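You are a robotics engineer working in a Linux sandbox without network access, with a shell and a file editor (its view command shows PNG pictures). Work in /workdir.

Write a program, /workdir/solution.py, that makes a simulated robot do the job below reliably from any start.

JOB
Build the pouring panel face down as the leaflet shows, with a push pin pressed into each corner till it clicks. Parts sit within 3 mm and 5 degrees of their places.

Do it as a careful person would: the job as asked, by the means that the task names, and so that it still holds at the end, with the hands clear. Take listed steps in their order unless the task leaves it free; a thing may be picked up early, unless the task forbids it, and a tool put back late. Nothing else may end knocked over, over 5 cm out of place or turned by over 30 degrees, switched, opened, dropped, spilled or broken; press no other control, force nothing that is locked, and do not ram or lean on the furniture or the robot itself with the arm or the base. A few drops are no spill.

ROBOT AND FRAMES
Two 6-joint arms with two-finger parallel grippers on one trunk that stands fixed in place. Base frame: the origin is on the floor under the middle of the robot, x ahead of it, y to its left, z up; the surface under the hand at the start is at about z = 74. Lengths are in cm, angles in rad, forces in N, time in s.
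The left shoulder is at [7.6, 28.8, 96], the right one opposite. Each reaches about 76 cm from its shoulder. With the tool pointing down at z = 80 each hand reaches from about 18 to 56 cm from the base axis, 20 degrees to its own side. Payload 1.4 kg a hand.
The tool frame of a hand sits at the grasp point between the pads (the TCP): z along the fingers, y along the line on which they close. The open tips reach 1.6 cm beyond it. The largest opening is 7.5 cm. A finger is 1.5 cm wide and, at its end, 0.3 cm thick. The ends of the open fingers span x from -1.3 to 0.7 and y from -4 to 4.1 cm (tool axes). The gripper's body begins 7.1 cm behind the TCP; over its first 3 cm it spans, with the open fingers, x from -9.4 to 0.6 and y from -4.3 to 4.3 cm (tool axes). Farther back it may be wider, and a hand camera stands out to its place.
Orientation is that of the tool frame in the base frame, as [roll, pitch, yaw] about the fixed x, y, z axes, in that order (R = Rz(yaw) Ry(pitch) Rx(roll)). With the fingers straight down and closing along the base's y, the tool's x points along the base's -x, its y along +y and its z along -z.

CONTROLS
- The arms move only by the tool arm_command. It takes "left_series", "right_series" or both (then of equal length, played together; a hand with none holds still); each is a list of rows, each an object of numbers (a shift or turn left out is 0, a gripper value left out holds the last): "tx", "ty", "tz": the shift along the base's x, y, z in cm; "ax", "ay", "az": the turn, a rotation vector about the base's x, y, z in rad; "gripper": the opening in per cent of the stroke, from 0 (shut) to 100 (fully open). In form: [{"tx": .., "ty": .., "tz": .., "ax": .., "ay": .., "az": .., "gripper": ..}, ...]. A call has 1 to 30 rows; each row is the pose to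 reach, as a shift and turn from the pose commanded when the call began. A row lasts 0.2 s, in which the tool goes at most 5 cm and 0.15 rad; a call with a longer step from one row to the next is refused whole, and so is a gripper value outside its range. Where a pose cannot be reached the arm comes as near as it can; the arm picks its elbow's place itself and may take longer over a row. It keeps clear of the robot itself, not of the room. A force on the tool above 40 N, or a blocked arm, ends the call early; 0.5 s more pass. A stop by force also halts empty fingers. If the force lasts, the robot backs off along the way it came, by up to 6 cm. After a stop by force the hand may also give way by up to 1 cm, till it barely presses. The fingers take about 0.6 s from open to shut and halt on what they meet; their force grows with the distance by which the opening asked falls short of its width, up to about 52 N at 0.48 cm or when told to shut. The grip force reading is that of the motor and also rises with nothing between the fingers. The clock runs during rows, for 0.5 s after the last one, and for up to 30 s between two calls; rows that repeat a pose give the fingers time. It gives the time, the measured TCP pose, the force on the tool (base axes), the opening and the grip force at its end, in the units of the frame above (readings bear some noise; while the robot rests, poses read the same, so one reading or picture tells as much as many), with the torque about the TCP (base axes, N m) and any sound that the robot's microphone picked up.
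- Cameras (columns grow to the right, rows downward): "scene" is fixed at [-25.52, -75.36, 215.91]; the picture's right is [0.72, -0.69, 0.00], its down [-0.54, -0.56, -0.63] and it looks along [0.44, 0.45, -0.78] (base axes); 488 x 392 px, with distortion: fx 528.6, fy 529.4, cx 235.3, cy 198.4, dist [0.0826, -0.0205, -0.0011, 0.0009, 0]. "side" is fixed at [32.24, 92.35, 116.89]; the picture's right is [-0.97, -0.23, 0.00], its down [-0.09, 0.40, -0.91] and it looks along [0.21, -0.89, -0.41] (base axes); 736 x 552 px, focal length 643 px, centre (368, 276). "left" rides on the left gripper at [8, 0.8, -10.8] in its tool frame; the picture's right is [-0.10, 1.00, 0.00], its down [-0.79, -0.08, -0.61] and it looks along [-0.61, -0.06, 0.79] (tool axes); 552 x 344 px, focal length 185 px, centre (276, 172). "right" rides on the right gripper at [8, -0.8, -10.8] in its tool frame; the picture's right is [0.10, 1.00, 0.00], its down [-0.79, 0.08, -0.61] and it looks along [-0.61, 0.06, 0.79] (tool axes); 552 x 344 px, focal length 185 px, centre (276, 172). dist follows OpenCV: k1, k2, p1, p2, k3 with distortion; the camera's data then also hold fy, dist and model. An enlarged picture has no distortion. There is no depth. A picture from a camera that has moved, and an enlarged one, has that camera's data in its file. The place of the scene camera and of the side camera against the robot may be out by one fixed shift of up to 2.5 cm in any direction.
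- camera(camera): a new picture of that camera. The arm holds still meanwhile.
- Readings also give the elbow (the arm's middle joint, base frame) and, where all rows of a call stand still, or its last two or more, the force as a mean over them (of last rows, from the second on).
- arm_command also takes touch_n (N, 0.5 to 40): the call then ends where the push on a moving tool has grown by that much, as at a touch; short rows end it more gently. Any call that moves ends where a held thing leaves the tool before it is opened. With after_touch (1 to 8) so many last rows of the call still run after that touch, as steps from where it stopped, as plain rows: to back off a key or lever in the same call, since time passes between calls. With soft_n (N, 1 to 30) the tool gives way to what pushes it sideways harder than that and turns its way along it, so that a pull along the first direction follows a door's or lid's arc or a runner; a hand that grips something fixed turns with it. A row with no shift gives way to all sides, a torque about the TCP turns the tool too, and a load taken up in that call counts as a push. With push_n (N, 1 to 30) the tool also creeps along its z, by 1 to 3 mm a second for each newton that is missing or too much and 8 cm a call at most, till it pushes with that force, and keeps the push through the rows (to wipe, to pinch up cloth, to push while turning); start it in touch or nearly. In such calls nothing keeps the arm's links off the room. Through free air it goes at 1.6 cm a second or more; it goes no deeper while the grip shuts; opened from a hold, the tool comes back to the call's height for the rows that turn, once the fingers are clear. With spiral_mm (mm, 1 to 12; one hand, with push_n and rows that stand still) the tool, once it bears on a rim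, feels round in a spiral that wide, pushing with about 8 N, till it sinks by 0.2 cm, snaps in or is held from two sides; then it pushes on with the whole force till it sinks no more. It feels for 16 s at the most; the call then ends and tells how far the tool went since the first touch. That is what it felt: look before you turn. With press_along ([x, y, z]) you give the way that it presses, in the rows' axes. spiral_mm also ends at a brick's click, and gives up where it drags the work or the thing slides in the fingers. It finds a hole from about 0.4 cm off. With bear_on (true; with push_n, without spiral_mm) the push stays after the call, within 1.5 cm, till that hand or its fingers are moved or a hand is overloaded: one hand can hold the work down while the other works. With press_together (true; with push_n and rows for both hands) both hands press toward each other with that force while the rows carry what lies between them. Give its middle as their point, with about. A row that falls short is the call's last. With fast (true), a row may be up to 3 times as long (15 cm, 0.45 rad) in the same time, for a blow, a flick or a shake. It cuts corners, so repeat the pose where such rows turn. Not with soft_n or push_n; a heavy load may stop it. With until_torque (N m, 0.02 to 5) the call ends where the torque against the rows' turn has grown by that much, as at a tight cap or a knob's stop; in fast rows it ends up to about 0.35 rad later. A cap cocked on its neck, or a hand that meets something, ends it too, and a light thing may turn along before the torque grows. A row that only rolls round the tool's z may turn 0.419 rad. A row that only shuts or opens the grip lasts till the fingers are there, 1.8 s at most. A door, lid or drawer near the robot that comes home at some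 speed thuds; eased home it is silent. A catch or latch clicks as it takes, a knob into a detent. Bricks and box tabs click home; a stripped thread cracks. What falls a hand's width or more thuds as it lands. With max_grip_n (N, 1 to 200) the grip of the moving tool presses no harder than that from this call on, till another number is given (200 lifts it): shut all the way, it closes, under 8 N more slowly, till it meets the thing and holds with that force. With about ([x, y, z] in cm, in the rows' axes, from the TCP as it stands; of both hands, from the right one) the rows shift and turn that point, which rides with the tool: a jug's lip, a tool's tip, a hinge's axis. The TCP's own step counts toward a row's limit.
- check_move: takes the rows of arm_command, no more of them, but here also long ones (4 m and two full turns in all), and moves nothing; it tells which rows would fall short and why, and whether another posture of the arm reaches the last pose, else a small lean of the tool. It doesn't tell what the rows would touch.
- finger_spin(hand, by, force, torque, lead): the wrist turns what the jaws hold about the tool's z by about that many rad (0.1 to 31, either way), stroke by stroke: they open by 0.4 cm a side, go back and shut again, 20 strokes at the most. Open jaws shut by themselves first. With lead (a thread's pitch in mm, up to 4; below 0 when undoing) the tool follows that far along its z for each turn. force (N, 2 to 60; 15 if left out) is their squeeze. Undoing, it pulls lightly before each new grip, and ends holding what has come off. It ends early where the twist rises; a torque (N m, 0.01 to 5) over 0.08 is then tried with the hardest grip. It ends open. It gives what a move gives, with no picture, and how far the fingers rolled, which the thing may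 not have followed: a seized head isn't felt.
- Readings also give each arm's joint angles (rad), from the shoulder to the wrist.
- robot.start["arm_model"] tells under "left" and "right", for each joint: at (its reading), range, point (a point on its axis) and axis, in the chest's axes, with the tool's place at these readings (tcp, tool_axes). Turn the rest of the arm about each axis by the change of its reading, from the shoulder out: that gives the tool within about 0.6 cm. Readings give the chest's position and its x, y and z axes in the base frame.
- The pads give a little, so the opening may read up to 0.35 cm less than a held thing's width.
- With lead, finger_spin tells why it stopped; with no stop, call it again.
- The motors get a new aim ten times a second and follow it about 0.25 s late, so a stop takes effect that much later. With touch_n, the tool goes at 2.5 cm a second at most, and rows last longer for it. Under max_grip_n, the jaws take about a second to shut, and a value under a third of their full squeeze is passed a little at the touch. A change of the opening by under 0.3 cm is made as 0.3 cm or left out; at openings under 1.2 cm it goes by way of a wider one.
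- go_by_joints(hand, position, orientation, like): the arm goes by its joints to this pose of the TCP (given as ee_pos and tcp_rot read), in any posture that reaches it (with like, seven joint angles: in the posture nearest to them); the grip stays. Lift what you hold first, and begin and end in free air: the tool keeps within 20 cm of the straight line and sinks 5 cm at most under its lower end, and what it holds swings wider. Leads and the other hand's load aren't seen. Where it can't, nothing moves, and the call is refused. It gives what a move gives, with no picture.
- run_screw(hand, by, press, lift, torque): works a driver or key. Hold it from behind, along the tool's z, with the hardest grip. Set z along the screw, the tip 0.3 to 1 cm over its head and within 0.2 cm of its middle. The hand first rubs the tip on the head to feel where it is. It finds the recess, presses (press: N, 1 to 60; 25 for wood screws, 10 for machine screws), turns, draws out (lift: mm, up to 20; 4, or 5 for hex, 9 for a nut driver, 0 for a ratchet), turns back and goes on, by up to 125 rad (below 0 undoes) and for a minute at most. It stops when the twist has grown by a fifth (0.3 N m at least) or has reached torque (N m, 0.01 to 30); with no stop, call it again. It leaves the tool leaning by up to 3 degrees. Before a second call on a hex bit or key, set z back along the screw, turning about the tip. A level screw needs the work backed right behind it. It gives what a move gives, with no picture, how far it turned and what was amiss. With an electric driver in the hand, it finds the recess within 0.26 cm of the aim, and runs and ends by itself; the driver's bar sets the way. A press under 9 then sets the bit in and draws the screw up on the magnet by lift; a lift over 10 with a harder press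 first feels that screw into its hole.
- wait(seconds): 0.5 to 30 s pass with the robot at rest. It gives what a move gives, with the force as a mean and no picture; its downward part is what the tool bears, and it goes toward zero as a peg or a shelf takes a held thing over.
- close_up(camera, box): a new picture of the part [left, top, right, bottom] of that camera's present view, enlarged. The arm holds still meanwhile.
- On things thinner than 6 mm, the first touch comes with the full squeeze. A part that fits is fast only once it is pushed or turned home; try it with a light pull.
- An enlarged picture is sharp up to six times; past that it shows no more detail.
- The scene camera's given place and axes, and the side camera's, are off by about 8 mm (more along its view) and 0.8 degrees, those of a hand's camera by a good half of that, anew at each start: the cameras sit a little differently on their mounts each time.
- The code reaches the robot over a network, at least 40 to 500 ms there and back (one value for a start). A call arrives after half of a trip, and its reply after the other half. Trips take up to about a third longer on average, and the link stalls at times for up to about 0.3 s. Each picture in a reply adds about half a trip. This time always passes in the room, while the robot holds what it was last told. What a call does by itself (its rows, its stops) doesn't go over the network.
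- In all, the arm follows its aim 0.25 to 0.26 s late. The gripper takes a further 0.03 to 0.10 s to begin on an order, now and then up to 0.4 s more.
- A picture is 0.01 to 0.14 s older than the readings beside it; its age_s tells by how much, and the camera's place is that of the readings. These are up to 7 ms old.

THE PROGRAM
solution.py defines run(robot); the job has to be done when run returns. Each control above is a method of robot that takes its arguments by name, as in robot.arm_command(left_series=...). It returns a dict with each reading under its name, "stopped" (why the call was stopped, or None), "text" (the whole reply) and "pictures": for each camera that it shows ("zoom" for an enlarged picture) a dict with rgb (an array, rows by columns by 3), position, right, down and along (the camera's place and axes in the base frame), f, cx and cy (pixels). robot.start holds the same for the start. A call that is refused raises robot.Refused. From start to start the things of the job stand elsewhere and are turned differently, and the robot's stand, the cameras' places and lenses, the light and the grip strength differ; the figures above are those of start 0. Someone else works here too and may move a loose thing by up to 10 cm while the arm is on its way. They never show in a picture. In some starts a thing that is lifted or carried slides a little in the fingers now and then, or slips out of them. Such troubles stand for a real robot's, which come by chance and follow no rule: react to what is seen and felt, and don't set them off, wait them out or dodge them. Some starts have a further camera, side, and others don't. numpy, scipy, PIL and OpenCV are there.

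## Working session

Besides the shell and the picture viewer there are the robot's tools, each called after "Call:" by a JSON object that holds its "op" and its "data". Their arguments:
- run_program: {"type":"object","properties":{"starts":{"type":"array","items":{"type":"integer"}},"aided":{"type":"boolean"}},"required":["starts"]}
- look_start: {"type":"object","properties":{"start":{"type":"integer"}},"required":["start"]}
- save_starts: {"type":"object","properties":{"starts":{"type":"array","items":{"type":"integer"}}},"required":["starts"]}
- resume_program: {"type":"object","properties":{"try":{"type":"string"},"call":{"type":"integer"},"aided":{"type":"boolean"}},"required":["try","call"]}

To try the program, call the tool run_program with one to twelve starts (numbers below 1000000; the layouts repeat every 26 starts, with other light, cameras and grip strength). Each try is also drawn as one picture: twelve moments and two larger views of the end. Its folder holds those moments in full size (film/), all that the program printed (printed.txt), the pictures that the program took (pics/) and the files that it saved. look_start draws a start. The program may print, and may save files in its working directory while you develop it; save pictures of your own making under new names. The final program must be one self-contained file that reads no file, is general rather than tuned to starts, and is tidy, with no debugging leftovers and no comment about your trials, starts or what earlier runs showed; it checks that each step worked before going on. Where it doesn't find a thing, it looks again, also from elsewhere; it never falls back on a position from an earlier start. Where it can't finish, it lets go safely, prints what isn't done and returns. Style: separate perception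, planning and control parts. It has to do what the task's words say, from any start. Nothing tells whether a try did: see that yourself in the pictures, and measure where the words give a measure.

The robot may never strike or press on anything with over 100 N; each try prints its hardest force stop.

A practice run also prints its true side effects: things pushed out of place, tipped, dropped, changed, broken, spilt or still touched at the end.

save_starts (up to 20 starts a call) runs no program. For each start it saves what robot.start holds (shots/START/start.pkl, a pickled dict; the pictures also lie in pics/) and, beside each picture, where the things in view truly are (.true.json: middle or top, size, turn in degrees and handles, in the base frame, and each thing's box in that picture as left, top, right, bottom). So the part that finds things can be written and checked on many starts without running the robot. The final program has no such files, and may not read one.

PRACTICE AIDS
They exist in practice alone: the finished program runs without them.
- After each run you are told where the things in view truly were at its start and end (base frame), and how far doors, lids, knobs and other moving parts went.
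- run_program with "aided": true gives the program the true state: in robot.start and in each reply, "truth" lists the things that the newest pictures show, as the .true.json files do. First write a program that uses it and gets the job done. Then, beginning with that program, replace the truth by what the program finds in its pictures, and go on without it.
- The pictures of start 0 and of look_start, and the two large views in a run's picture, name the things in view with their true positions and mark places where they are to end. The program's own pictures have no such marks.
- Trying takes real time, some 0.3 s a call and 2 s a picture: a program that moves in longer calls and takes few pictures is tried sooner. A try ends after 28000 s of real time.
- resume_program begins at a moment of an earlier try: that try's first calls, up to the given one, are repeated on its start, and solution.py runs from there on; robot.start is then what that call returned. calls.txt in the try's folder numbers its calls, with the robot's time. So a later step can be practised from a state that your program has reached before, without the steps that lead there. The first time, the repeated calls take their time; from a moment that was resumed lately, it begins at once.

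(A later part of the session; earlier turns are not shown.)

View /workdir/tmp/a.png

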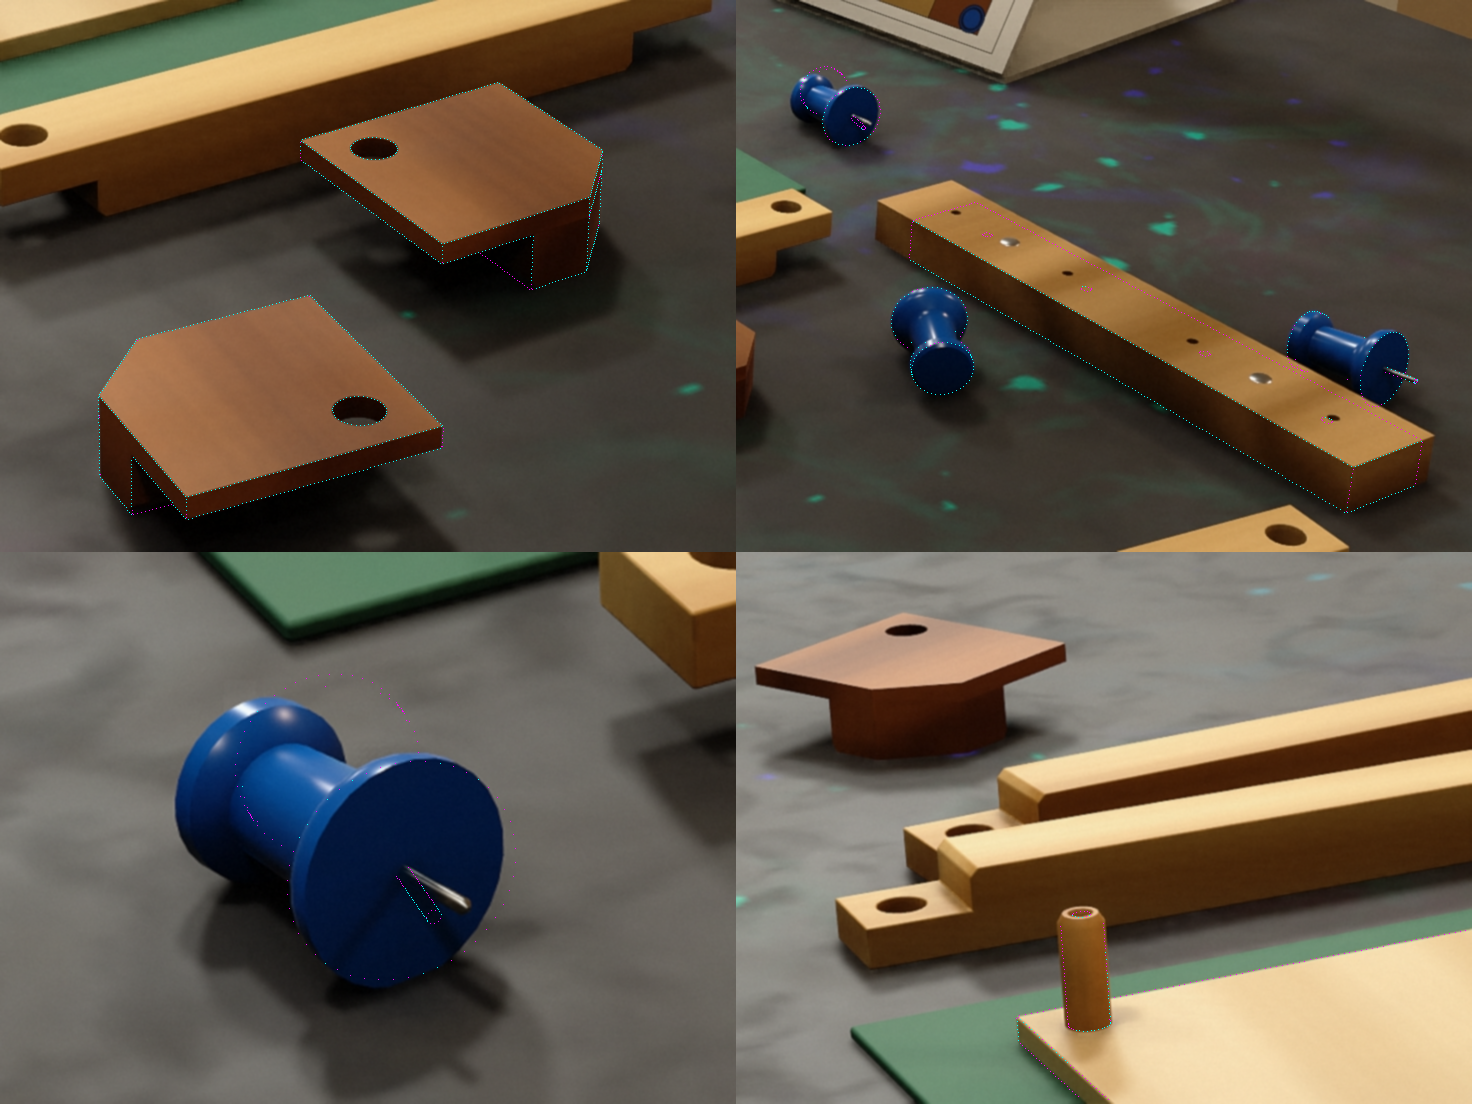

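```bash
cd /workdir; ls; ls src dev runs tmp | head -100; wc -l src/*.py; cat src/a_base.py src/b_shapes.py
```

```text
dev
lay.py
pics
runs
shots
solution.py
src
start0
tmp
dev:
__pycache__
build.py
calfull.py
dims.py
errmodel.py
exp_cal.py
exp_dims.py
exp_port.py
exp_servo.py
fitcal.py
k0.py
mont.py
sol.py
viz.py

runs:
002_start1
004_start1
005_start0
006_start0
006_start1
006_start8
007_start0
008_start1
009_start1

src:
a_base.py
b_shapes.py
c_fit.py
e_kinematics.py

tmp:
a.png
arms.pkl
b.png
t.py
  107 src/a_base.py
  190 src/b_shapes.py
  252 src/c_fit.py
   99 src/e_kinematics.py
  648 total
"""Builds the pouring panel: long bars, short bars, corner blocks, push pins.

Geometry     poses and the shapes of the parts
Perception   finds parts and fits their edges in the pictures
Kinematics   the arms, and what their readings leave out
Planning     grasps, free places and clear paths
Control      moves, grips and presses
Job          the steps of the leaflet, each checked before the next

Lengths are in cm, angles in rad, forces in N; poses are 4 x 4 matrices.
"""
import itertools

import cv2
import numpy as np
from scipy.optimize import least_squares
from scipy.spatial import ConvexHull
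from scipy.spatial.transform import Rotation

# ================================================================= geometry

UP = np.array([0.0, 0.0, 1.0])
DEG = np.pi / 180


def rot_x(a):
    c, s = np.cos(a), np.sin(a)
    return np.array([[1, 0, 0], [0, c, -s], [0, s, c]])


def rot_y(a):
    c, s = np.cos(a), np.sin(a)
    return np.array([[c, 0, s], [0, 1, 0], [-s, 0, c]])


def rot_z(a):
    c, s = np.cos(a), np.sin(a)
    return np.array([[c, -s, 0], [s, c, 0], [0, 0, 1]])


def rot_of(vector):
    return cv2.Rodrigues(np.array(vector, float))[0]


def vector_of(rot):
    return Rotation.from_matrix(rot).as_rotvec()


def make_pose(rot=None, at=None):
    pose = np.eye(4)
    if rot is not None:
        pose[:3, :3] = rot
    if at is not None:
        pose[:3, 3] = at
    return pose


def flat_pose(x, y, z, yaw=0.0):
    return make_pose(rot_z(yaw), (x, y, z))


def inverse(pose):
    return make_pose(pose[:3, :3].T, -pose[:3, :3].T @ pose[:3, 3])


def carry(pose, points):
    return np.asarray(points, float) @ pose[:3, :3].T + pose[:3, 3]


def shifted(pose, by):
    return make_pose(pose[:3, :3], pose[:3, 3] + by)


def nudged(pose, step):
    """The pose shifted by step[:3] and turned about its own origin by step[3:]."""
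    return make_pose(rot_of(step[3:]) @ pose[:3, :3], pose[:3, 3] + step[:3])


def step_between(old, new):
    return np.r_[new[:3, 3] - old[:3, 3], vector_of(new[:3, :3] @ old[:3, :3].T)]


def yaw_of(pose):
    return np.arctan2(pose[1, 0], pose[0, 0])


def wrap(angle):
    return (angle + np.pi) % (2 * np.pi) - np.pi


def norm(vectors):
    return np.linalg.norm(vectors, axis=-1)


def unit(vectors):
    vectors = np.asarray(vectors, float)
    return vectors / np.maximum(norm(vectors), 1e-12)[..., None]


def angle_between(a, b):
    return np.arccos(np.clip(unit(a) @ unit(b), -1, 1))


def turn_onto(a, b):
    """The smallest rotation that takes direction a to direction b."""
    return rot_of(unit(np.cross(a, b)) * angle_between(a, b))


TABLE, MAT, WOOD, DOWEL, CHERRY, BLUE, STEEL, HAND, HOLE, CARD = range(10)


class Shape:
    """Convex solids, with the edges of them that a camera can see."""

    def __init__(self, name):
        self.name = name
        self.solids = []     # (face normals, face offsets, material, middle, radius)
        self.corners = []    # the solids' vertices
        self.lines = []      # (from, to)
        self.rings = []      # (middle, radius, is a hole); their axis is z
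        self.barrels = []    # (foot, radius, height); their axis is z

    def solid(self, points, material):
        points = np.array(points, float)
        faces = np.unique(ConvexHull(points).equations.round(7), axis=0)
        middle = (points.min(0) + points.max(0)) / 2
        self.solids.append((faces[:, :3], -faces[:, 3], material, middle, norm(points - middle).max()))
        self.corners.append(points)

    def prism(self, outline, low, high, material):
        self.solid([(x, y, z) for x, y in outline for z in (low, high)], material)
        for a, b in zip(outline, outline[1:] + outline[:1]):
            for line in (((*a, low), (*b, low)), ((*a, high), (*b, high)), ((*a, low), (*a, high))):
                self.lines.append(np.array(line, float))

    def box(self, x0, x1, y0, y1, low, high, material):
        self.prism([(x0, y0), (x1, y0), (x1, y1), (x0, y1)], low, high, material)

    def turned(self, x, y, profile, material):
        """A convex body of revolution; profile lists (radius, z)."""
        around = np.arange(20) * np.pi / 10
        self.solid([(x + r * np.cos(a), y + r * np.sin(a), z) for r, z in profile for a in around], material)
        for (r0, z0), (r1, z1) in zip(profile, profile[1:]):
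            if r0 == r1:
                self.barrels.append((np.array([x, y, z0]), r0, z1 - z0))

    def ring(self, x, y, z, radius, hole=False):
        self.rings.append((np.array([x, y, z], float), radius, hole))

    def edge_points(self, eye, spacing):
        """Points on the edges as seen from eye, their tangents, and which lie on a hole's rim."""
        lines = list(self.lines)
        for foot, radius, height in self.barrels:
            away = eye - foot
            if np.hypot(*away[:2]) > 1.5 * radius:
                spread = np.arccos(radius / np.hypot(*away[:2]))
                for a in np.arctan2(away[1], away[0]) + np.array([spread, -spread]):
                    start = foot + radius * np.array([np.cos(a), np.sin(a), 0])
                    lines.append((start, start + height * UP))
        points, tangents, holes = [], [], []
        for a, b in lines:
            n = int(np.clip(round(norm(b - a) / spacing), 1, 150))
            points.append(a + np.outer((np.arange(n) + 0.5) / n, b - a))
            tangents.append(np.tile(unit(b - a), (n, 1)))
            holes.append(np.zeros(n, bool))
        for middle, radius, hole in self.rings:
            n = int(np.clip(2 * np.pi * radius / spacing, 10, 48))
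            a = np.arange(n) * 2 * np.pi / n
            points.append(middle + radius * np.c_[np.cos(a), np.sin(a), 0 * a])
            tangents.append(np.c_[-np.sin(a), np.cos(a), 0 * a])
            holes.append(np.full(n, hole))
        return np.vstack(points), np.vstack(tangents), np.concatenate(holes)

    def cast(self, eye, rays, shrink=0.0):
        """Where rays from eye first meet the shape (in ray lengths), the material and the normal there."""
        first = np.full(len(rays), np.inf)
        material = np.zeros(len(rays), int)
        normal = np.zeros((len(rays), 3))
        heading = unit(rays)
        for normals, offsets, stuff, middle, radius in self.solids:
            to_middle = middle - eye
            near = np.flatnonzero(to_middle @ to_middle - (heading @ to_middle) ** 2 < (radius + abs(shrink)) ** 2)
            if not len(near):
                continue
            slope = rays[near] @ normals.T + 1e-12
            reach = (offsets - shrink - normals @ eye) / slope
            entries = np.where(slope < 0, reach, -np.inf)
            entry = entries.max(1)
            hit = (entry < np.where(slope > 0, reach, np.inf).min(1)) & (entry > 0) & (entry < first[near])
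            first[near[hit]] = entry[hit]
            material[near[hit]] = stuff
            normal[near[hit]] = normals[entries[hit].argmax(1)]
        return first, material, normal

    def distance(self, points):
        """How far points lie outside the shape; near its corners a little less than that."""
        return np.min([(points @ normals.T - offsets).max(1) for normals, offsets, *_ in self.solids], axis=0)


TABLE_Z = 74.0
MAT_THICK = 0.3
PANEL_HALF = np.array([10.15, 12.7])
PANEL_THICK = 0.6
PANEL_Z = TABLE_Z + MAT_THICK + PANEL_THICK
BAR_HALF_WIDTH = 1.2
BAR_HEIGHT = 2.0
DOWEL_AT = PANEL_HALF - BAR_HALF_WIDTH
DOWEL_RADIUS = 0.45
DOWEL_HEIGHT = 2.5
HOLE_RADIUS = 0.55
BLOCK_HALF = 2.8
BLOCK_PLATE = 0.5
BLOCK_HEIGHT = 1.9
BLOCK_HOLE = np.array([-1.6, -1.6, BLOCK_HEIGHT])
NEEDLE = 1.1
PIN_HEIGHT = 3.2


def panel_shape():
    """Origin: the middle of the upper face; y runs along the long sides."""
    shape = Shape('panel')
    shape.box(-PANEL_HALF[0], PANEL_HALF[0], -PANEL_HALF[1], PANEL_HALF[1], -PANEL_THICK, 0, WOOD)
    for x, y in DOWEL_AT * [(1, 1), (1, -1), (-1, 1), (-1, -1)]:
        shape.turned(x, y, [(DOWEL_RADIUS, 0), (DOWEL_RADIUS, DOWEL_HEIGHT - 0.2), (0.33, DOWEL_HEIGHT)], DOWEL)
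        shape.ring(x, y, 0, DOWEL_RADIUS)
        shape.ring(x, y, DOWEL_HEIGHT, 0.19, hole=True)
    return shape


def mat_shape():
    shape = Shape('mat')
    shape.box(-13, 13, -15.5, 15.5, 0, MAT_THICK, MAT)
    return shape


def bar_shape(name, half, lap_below):
    """Origin: the middle of the underside; x runs along the bar."""
    shape = Shape(name)
    w, shoulder = BAR_HALF_WIDTH, half - 2 * BAR_HALF_WIDTH
    low, high = (0, BAR_HEIGHT / 2) if lap_below else (BAR_HEIGHT / 2, BAR_HEIGHT)
    shape.box(-half, half, -w, w, low, high, WOOD)
    shape.box(-shoulder, shoulder, -w, w, BAR_HEIGHT - high, BAR_HEIGHT - low, WOOD)
    for x in (w - half, half - w):
        shape.ring(x, 0, high, HOLE_RADIUS, hole=True)
        shape.ring(x, 0, low, HOLE_RADIUS, hole=True)
    return shape


def block_shape():
    """Origin: under the middle of the plate, level with the foot's sole; the hole lies toward -x, -y."""
    shape = Shape('block')
    h, cut, inner = BLOCK_HALF, 1.1, -0.25
    shape.prism([(-h, -h), (h, -h), (h, cut), (cut, h), (-h, h)], BLOCK_HEIGHT - BLOCK_PLATE, BLOCK_HEIGHT, CHERRY)
    shape.prism([(inner, inner), (h, inner), (h, cut), (cut, h), (inner, h)], 0, BLOCK_HEIGHT - BLOCK_PLATE, CHERRY)
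    shape.ring(*BLOCK_HOLE, HOLE_RADIUS, hole=True)
    shape.ring(*BLOCK_HOLE[:2], BLOCK_HEIGHT - BLOCK_PLATE, HOLE_RADIUS, hole=True)
    return shape


def pin_shape():
    """Origin: the root of the needle; z runs from there to the head."""
    shape = Shape('pin')
    shape.turned(0, 0, [(1.3, 0), (1.3, 0.25), (0.75, 0.8)], BLUE)
    shape.turned(0, 0, [(0.75, 0.8), (0.75, 2.5)], BLUE)
    shape.turned(0, 0, [(0.75, 2.5), (1.1, 2.85), (1.1, PIN_HEIGHT)], BLUE)
    shape.turned(0, 0, [(0.08, -NEEDLE), (0.08, 0)], STEEL)
    for radius, z in ((1.3, 0), (1.3, 0.25), (1.1, 2.85), (1.1, PIN_HEIGHT)):
        shape.ring(0, 0, z, radius)
    return shape


PANEL = panel_shape()
MAT_SHAPE = mat_shape()
LONG_BAR = bar_shape('long bar', PANEL_HALF[1], True)
SHORT_BAR = bar_shape('short bar', PANEL_HALF[0], False)
BLOCK = block_shape()
PIN = pin_shape()


class Body:
    """A shape at a pose."""

    def __init__(self, shape, pose):
        self.shape = shape
        self.pose = pose

    def cast(self, eye, rays, shrink=0.0):
        rot = self.pose[:3, :3]
        first, material, normal = self.shape.cast((eye - self.pose[:3, 3]) @ rot, rays @ rot, shrink)
        return first, material, normal @ rot.T

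    def distance(self, points):
        return self.shape.distance((points - self.pose[:3, 3]) @ self.pose[:3, :3])

    def corners(self):
        return carry(self.pose, np.vstack(self.shape.corners))
```

```bash
cd /workdir; cat src/c_fit.py src/e_kinematics.py
```

```text
# =============================================================== perception

def soft(value, low, high):
    return np.clip((value - low) / (high - low), 0, 1)


def colour_kinds(rgb):
    """How well each colour suits each material, from 0 to 1."""
    r, g, b = rgb[..., 0], rgb[..., 1], rgb[..., 2]
    total = r + g + b + 20
    green = soft((g - r) / total, 0.015, 0.06) * soft((g - b) / total, -0.02, 0.01)
    blue = soft((b - r) / total, 0.08, 0.18) * soft((b - g) / total, 0.02, 0.08)
    warm = soft((r - b) / total, 0.05, 0.13) * (1 - green)
    glare = soft(np.minimum(r, g), 200, 240)
    grey = (1 - np.maximum(np.maximum(green, blue), warm)) * (1 - glare)
    wood = np.maximum(warm, glare)
    dark = 1 - soft(total, 70, 140)
    kinds = np.ones(rgb.shape[:-1] + (10,), np.float32)
    kinds[..., TABLE] = 0.25 + 0.75 * np.maximum(grey, dark)
    kinds[..., MAT] = 0.05 + 0.95 * np.maximum(green, 0.6 * dark)
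    kinds[..., WOOD] = kinds[..., DOWEL] = kinds[..., CHERRY] = 0.03 + 0.97 * wood
    kinds[..., BLUE] = 0.03 + 0.97 * np.maximum(blue, 0.3 * glare)
    return kinds


class Camera:
    """Where a picture was taken from; riders are (shape, pose in the camera's frame)."""

    def __init__(self, pose, riders=()):
        self.pose = pose
        self.riders = list(riders)

    def bodies(self):
        return [Body(shape, self.pose @ pose) for shape, pose in self.riders]


def picture_pose(picture):
    rot = Rotation.from_matrix(np.c_[picture['right'], picture['down'], picture['along']]).as_matrix()
    return make_pose(rot, picture['position'])


class View:
    """One picture without distortion; several may share a camera."""

    def __init__(self, picture, camera, gain=1.0):
        self.camera = camera
        self.focal = picture['f']
        self.centre = np.array([picture['cx'], picture['cy']]) - 0.5
        self.image = cv2.GaussianBlur(np.float32(picture['rgb']), (0, 0), 0.7)
        self.gain = np.float32(gain)
        self.size = np.array(self.image.shape[1::-1])

    def project(self, points):
        local = carry(inverse(self.camera.pose), points)
        depth = local[..., 2]
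        return local[..., :2] / np.maximum(depth, 0.1)[..., None] * self.focal + self.centre, depth

    def rays(self, pixels):
        flat = (np.asarray(pixels, float) - self.centre) / self.focal
        return np.concatenate([flat, np.ones(flat.shape[:-1] + (1,))], -1) @ self.camera.pose[:3, :3].T

    def on_level(self, pixels, height):
        rays, eye = self.rays(pixels), self.camera.pose[:3, 3]
        return eye + rays * ((height - eye[2]) / np.minimum(rays[..., 2], -1e-3))[..., None]

    def inside(self, pixels, margin=0):
        return np.all((pixels >= margin) & (pixels <= self.size - 1 - margin), axis=-1)

    def colours(self, pixels):
        """The colours at pixels, an array of rows by columns by 2, with the camera's cast taken out."""
        rgb = cv2.remap(self.image, np.float32(pixels), None, cv2.INTER_LINEAR, borderMode=cv2.BORDER_REPLICATE)
        return rgb * self.gain


def cast_all(bodies, eye, rays, shrink=0.0):
    first = np.full(len(rays), np.inf)
    material = np.full(len(rays), TABLE)
    normal = np.tile(UP, (len(rays), 1))
    for body in bodies:
        reach, stuff, face = body.cast(eye, rays, shrink)
        nearer = reach < first
        first[nearer], material[nearer], normal[nearer] = reach[nearer], stuff[nearer], face[nearer]
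    return first, material, normal


class Matches:
    """The visible edge points of some bodies in one view, with the picture's edges near each."""

    CHOICES = 4

    def __init__(self, view, fitted, scene, reach, step=5.0):
        self.view = view
        eye = view.camera.pose[:3, 3]
        points, tangents, holes, owner = [], [], [], []
        for index, body in enumerate(fitted):
            local_eye = carry(inverse(body.pose), eye)
            p, t, h = body.shape.edge_points(local_eye, step * max(norm(local_eye), 8) / view.focal)
            points.append(carry(body.pose, p))
            tangents.append(t @ body.pose[:3, :3].T)
            holes.append(h)
            owner.append(np.full(len(p), index))
        points, tangents, holes, owner = map(np.concatenate, (points, tangents, holes, owner))
        pixels, depth = view.project(points)
        along = view.project(points + 0.01 * tangents)[0] - pixels
        keep = np.flatnonzero((depth > 2) & view.inside(pixels, 4) & (norm(along) > 0.002 * view.focal / depth))
        scene = list(scene) + view.camera.bodies()
        keep = keep[cast_all(scene, eye, points[keep] - eye, shrink=0.02)[0] > 0.998]
        along = unit(along[keep])
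        across = np.c_[-along[:, 1], along[:, 0]]
        offset = np.maximum(1.2, 0.04 * view.focal / depth[keep])[:, None] * across
        (far0, side0, face0), (far1, side1, face1) = (
            cast_all(scene, eye, view.rays(pixels[keep] + sign * offset)) for sign in (-1, 1))
        seam = (side0 == side1) & ((face0 * face1).sum(1) > 0.95) & ~holes[keep]
        apart = np.abs(np.minimum(far0, 500) - np.minimum(far1, 500)) > 0.6
        good = (side0 != HAND) & (side1 != HAND) & (apart | ~seam)
        self.sides = np.c_[side0, side1][good]
        keep = keep[good]
        self.points, self.pixels, self.owner, self.holes = points[keep], pixels[keep], owner[keep], holes[keep]
        self.sides[self.holes] = HOLE
        self.across = across[good]
        self.trust = np.where(seam[good], 0.3, 1.0)
        local = carry(inverse(view.camera.pose), self.points)
        slope = np.c_[self.across, -(self.across * local[:, :2]).sum(1) / local[:, 2]]
        self.gradient = view.focal / local[:, 2:] * slope @ view.camera.pose[:3, :3].T
        self.offsets = self.weights = np.zeros((0, self.CHOICES))
        if len(keep):
            self.search(int(np.ceil(reach)) + 3, along[good])

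    def search(self, reach, along):
        steps = np.arange(-reach, reach + 1)
        line = self.pixels[:, None] + steps[:, None] * self.across[:, None]
        strips = [self.view.colours(line + k * along[:, None]) for k in (-1.5, 0, 1.5)]
        rgb = sum(strips) / 3
        level = np.sqrt(rgb + 8)
        change = np.zeros(level.shape[:2])
        change[:, 1:-1] = norm(level[:, 2:] - level[:, :-2]) / 2
        skew = norm(np.sqrt(strips[2] + 8) - np.sqrt(strips[0] + 8)) / 3
        kinds = colour_kinds(rgb)
        rows = np.arange(len(rgb))
        suits = np.zeros_like(change)
        suits[:, 2:-2] = kinds[rows, :-4, self.sides[:, 0]] * kinds[rows, 4:, self.sides[:, 1]]
        before, after = np.roll(change, 1, 1), np.roll(change, -1, 1)
        peak = (change > before) & (change >= after) & self.view.inside(line, 1)
        weight = peak * suits * change ** 2 / (change ** 2 + 0.25 ** 2) * soft(change - skew, 0, 0.6 * change + 1e-6)
        weight *= soft(change, 0.05, 0.12)
        fine = steps + 0.5 * (before - after) / np.minimum(before - 2 * change + after, -1e-6)
        best = np.argsort(-weight, axis=1)[:, :self.CHOICES]
        self.offsets = np.clip(np.take_along_axis(fine, best, 1), -reach, reach)
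        self.weights = np.take_along_axis(weight, best, 1)

    def pull(self, pose, mask=True):
        """How the edge points move across their edges, in pixels, with a step of pose."""
        rows = np.c_[self.gradient, np.cross(self.points - pose[:3, 3], self.gradient)]
        return rows * np.broadcast_to(mask, len(rows))[:, None]


def spread(shift, turn, lift=None, tilt=None):
    """A pose's covariance: sideways shift, turn about z, and shift along z and tilt where they differ."""
    lift, tilt = shift if lift is None else lift, turn if tilt is None else tilt
    return np.diag(np.square([shift, shift, lift, tilt, tilt, turn]))


def lying(shift, turn):
    return spread(shift, turn, 0.003, 0.0003)


class Fit:
    """Moves cameras and bodies till the bodies' edges lie on those in the pictures.

    free maps each camera or body that may move to the covariance of its present pose.
    """

    PIXEL_NOISE = 1.0
    CLUTTER = 0.12

    def __init__(self, views, fitted, scene, free, reach, guesses=0):
        self.views, self.fitted, self.scene = views, list(fitted), scene
        self.things = list(free)
        first = [thing.pose for thing in self.things]
        self.prior = np.zeros((6 * len(free),) * 2)
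        for k, thing in enumerate(self.things):
            self.prior[6 * k:6 * k + 6, 6 * k:6 * k + 6] = np.linalg.inv(free[thing])
        self.moved = np.zeros(len(self.prior))
        while True:
            last = reach <= 3
            self.measure(reach, 5.0 if reach < 8 else 8.0)
            step = self.solve(reach, guesses)
            for k, thing in enumerate(self.things):
                thing.pose = nudged(thing.pose, step[6 * k:6 * k + 6])
                self.moved[6 * k:6 * k + 6] = step_between(first[k], thing.pose)
            if last:
                break
            reach, guesses = max(3, reach / 2.5), 0
        miss = self.offsets - (self.rows @ step)[:, None]
        self.agree = (soft(self.weights, 0.05, 0.4) * np.exp(-0.5 * (miss / 0.9) ** 2)).max(1, initial=0)
        self.covariance = np.linalg.inv(self.information)

    def measure(self, reach, step):
        self.matches = [Matches(view, self.fitted, self.scene, reach, step) for view in self.views]
        blocks = []
        for match in self.matches:
            row = []
            for thing in self.things:
                if thing in self.fitted:
                    row.append(match.pull(thing.pose, match.owner == self.fitted.index(thing)))
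                else:
                    row.append(-match.pull(thing.pose, thing is match.view.camera))
            blocks.append(np.hstack(row))
        self.rows = np.vstack(blocks)
        for name in ('offsets', 'weights', 'trust', 'owner', 'holes'):
            setattr(self, name, np.concatenate([getattr(match, name) for match in self.matches]))

    def likeness(self, step, blur):
        miss = self.offsets - (self.rows @ step)[:, None]
        return self.weights * np.exp(-0.5 * (miss / blur) ** 2)

    def merit(self, step, blur):
        total = self.moved + step
        return self.trust @ np.log(self.CLUTTER + self.likeness(step, blur).sum(1)) - total @ self.prior @ total

    def descend(self, step, blur):
        while True:
            blur = max(blur, 0.6)
            for _ in range(2):
                like = self.likeness(step, blur)
                like *= (self.trust / (self.CLUTTER + like.sum(1)))[:, None] / max(blur, self.PIXEL_NOISE) ** 2
                self.information = self.prior + self.rows.T @ (self.rows * like.sum(1)[:, None])
                step = np.linalg.solve(self.information,
                                       self.rows.T @ (like * self.offsets).sum(1) - self.prior @ self.moved)
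            if blur <= 0.6:
                return step
            blur /= 1.35

    def solve(self, reach, guesses):
        still = np.zeros(len(self.prior))
        found = [self.descend(still, blur) for blur in (reach / 2, reach / 6)]
        if guesses:
            draws = np.random.default_rng(0).multivariate_normal(still, np.linalg.inv(self.prior), guesses)
            draws = sorted(draws, key=lambda step: -self.merit(step, reach / 6))
            found += [self.descend(step, reach / 6) for step in draws[:6]]
        return self.descend(max(found, key=lambda step: self.merit(step, 0.9)), 0.6)

    def support(self, body=None):
        """The share of a body's visible edge that the pictures show, and how many points that is."""
        mine = self.trust * (True if body is None else self.owner == self.fitted.index(body))
        return float(mine @ self.agree / max(mine.sum(), 1)), float(mine @ self.agree)

    def doubt(self, thing):
        k = 6 * self.things.index(thing)
        return self.covariance[k:k + 6, k:k + 6]


# =============================================================== kinematics

SHOULDER_OUT, UPPER_ARM, FOREARM, FOREARM_OFFSET, WRIST = 2.0, 26.4, 24.5, 6.0, 7.4
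WRIST_TO_TCP = np.array([4.4, 0.0, 16.63])
LINK_MASSES = ((1, (0, 0, 13), 1.2), (2, (-5, 0, 12), 1.0), (3, (0, 0, 5), 0.45), (4, (0, 0, 3), 0.35),
               (5, (0, 0, 8), 0.7))

# What the motors' readings leave out, each with its usual size and its spread.
ZERO, BASE, SAG, PLAY, MOUNT = slice(0, 6), slice(6, 12), slice(12, 16), 16, slice(17, 23)
ERROR_MEAN = np.r_[np.zeros(10), -DEG, 0, np.array([0.05, 0.05, 0.55, 1.1, 0.15]) * DEG, np.zeros(6)]
ERROR_SPREAD = np.r_[np.array([0.5, 0.6, 0.6, 3, 3, 3]) * DEG, 1.2, 0.6, 0.5, np.array([0.3, 0.6, 0.6]) * DEG,
                     np.array([0.03, 0.07, 0.12, 0.35, 0.03]) * DEG, 0.4, 0.4, 0.5, np.full(3, 0.4 * DEG)]


def read_pose(reply, name):
    return make_pose(Rotation.from_euler('xyz', reply[name + '_tcp_rot']).as_matrix(), reply[name + '_ee_pos'])


def tool_pose(at, yaw=0.0, lean=0.0):
    """Fingers down and the camera behind them, facing yaw; lean swings the fingers that way."""
    return make_pose(rot_z(yaw) @ rot_y(-lean) @ np.diag([-1.0, 1.0, -1.0]), at)


class Arm:
    """One arm: as its motors see it (frames, solve), and as it truly stands (links, tool, motors_for)."""

    def __init__(self, name, start):
        model = start['arm_model'][name]
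        self.name = name
        self.side = -1 if name == 'left' else 1
        self.low, self.high = np.delete(model['range'], 2, axis=0).T
        self.root = np.array(start['chest position']) + [*model['point'][0][:2], model['point'][1][2]]
        self.errors = ERROR_MEAN.copy()
        self.nominal_mount = inverse(read_pose(start, name)) @ picture_pose(start['pictures'][name])

    def frames(self, q):
        steps = (make_pose(rot_z(self.side * q[0]), self.root),
                 make_pose(rot_y(q[1]), (SHOULDER_OUT, 0, 0)),
                 make_pose(rot_y(q[2]), (0, 0, UPPER_ARM)),
                 make_pose(rot_y(q[3]), (-FOREARM_OFFSET, 0, FOREARM)),
                 make_pose(rot_x(self.side * (q[4] - np.pi / 2)), (0, 0, WRIST)),
                 make_pose(rot_z(self.side * q[5])),
                 make_pose(None, WRIST_TO_TCP))
        return list(itertools.accumulate(steps, np.matmul))

    def solve(self, pose):
        """The joint angles for a tool pose, elbow up, or None beyond the arm's length."""
        wrist = pose[:3, 3] - pose[:3, :3] @ WRIST_TO_TCP - self.root
        heading = np.arctan2(wrist[1], wrist[0])
        local = rot_z(-heading) @ pose[:3, :3]
        pitch = np.arctan2(local[0, 2], local[2, 2]) % (2 * np.pi)
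        swing = -np.arcsin(np.clip(local[1, 2], -1, 1))
        roll = yaw_of(rot_x(-swing) @ rot_y(-pitch) @ local)
        out = np.hypot(wrist[0], wrist[1]) - SHOULDER_OUT - WRIST * np.sin(pitch)
        up = wrist[2] - WRIST * np.cos(pitch)
        forearm = np.hypot(FOREARM, FOREARM_OFFSET)
        cosine = (out ** 2 + up ** 2 - UPPER_ARM ** 2 - forearm ** 2) / (2 * UPPER_ARM * forearm)
        if abs(cosine) > 1:
            return None
        bend = np.arccos(cosine)
        shoulder = np.arctan2(out, up) - np.arctan2(forearm * np.sin(bend), UPPER_ARM + forearm * cosine)
        elbow = bend + np.arctan2(FOREARM_OFFSET, FOREARM)
        return np.array([self.side * heading, shoulder, elbow, pitch - shoulder - elbow,
                         np.pi / 2 + self.side * swing, self.side * roll])

    def slack(self, q, errors):
        """How far the links stand from the motors' angles."""
        frames = self.frames(q)
        slack = errors[ZERO].copy()
        for joint, give in zip((1, 2, 3, 4), errors[SAG]):
            axis = frames[4][:3, 0] * self.side if joint == 4 else frames[0][:3, 1]
            lever = sum(mass * (frames[link][:3, :3] @ at + frames[link][:3, 3] - frames[joint][:3, 3])
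                        for link, at, mass in LINK_MASSES if link >= joint)
            slack[joint] += give * 0.098 * (lever[0] * axis[1] - lever[1] * axis[0])
        return slack

    def base_error(self, errors):
        return nudged(make_pose(None, self.root), errors[BASE]) @ make_pose(None, -self.root)

    def links(self, q, play=0.0, errors=None):
        """The true frames; play, from -1 to 1, tells on which side the first joint's gear bears."""
        errors = self.errors if errors is None else errors
        angles = q + self.slack(q, errors)
        angles[0] -= play * errors[PLAY]
        base = self.base_error(errors)
        return [base @ frame for frame in self.frames(angles)]

    def tool(self, q, play=0.0):
        return self.links(q, play)[-1]

    def mount(self, errors=None):
        """The camera's pose in the tool frame."""
        return nudged(self.nominal_mount, (self.errors if errors is None else errors)[MOUNT])

    def motors_for(self, pose):
        angles = self.solve(inverse(self.base_error(self.errors)) @ pose)
        return None if angles is None else angles - self.slack(angles - self.errors[ZERO], self.errors)
```

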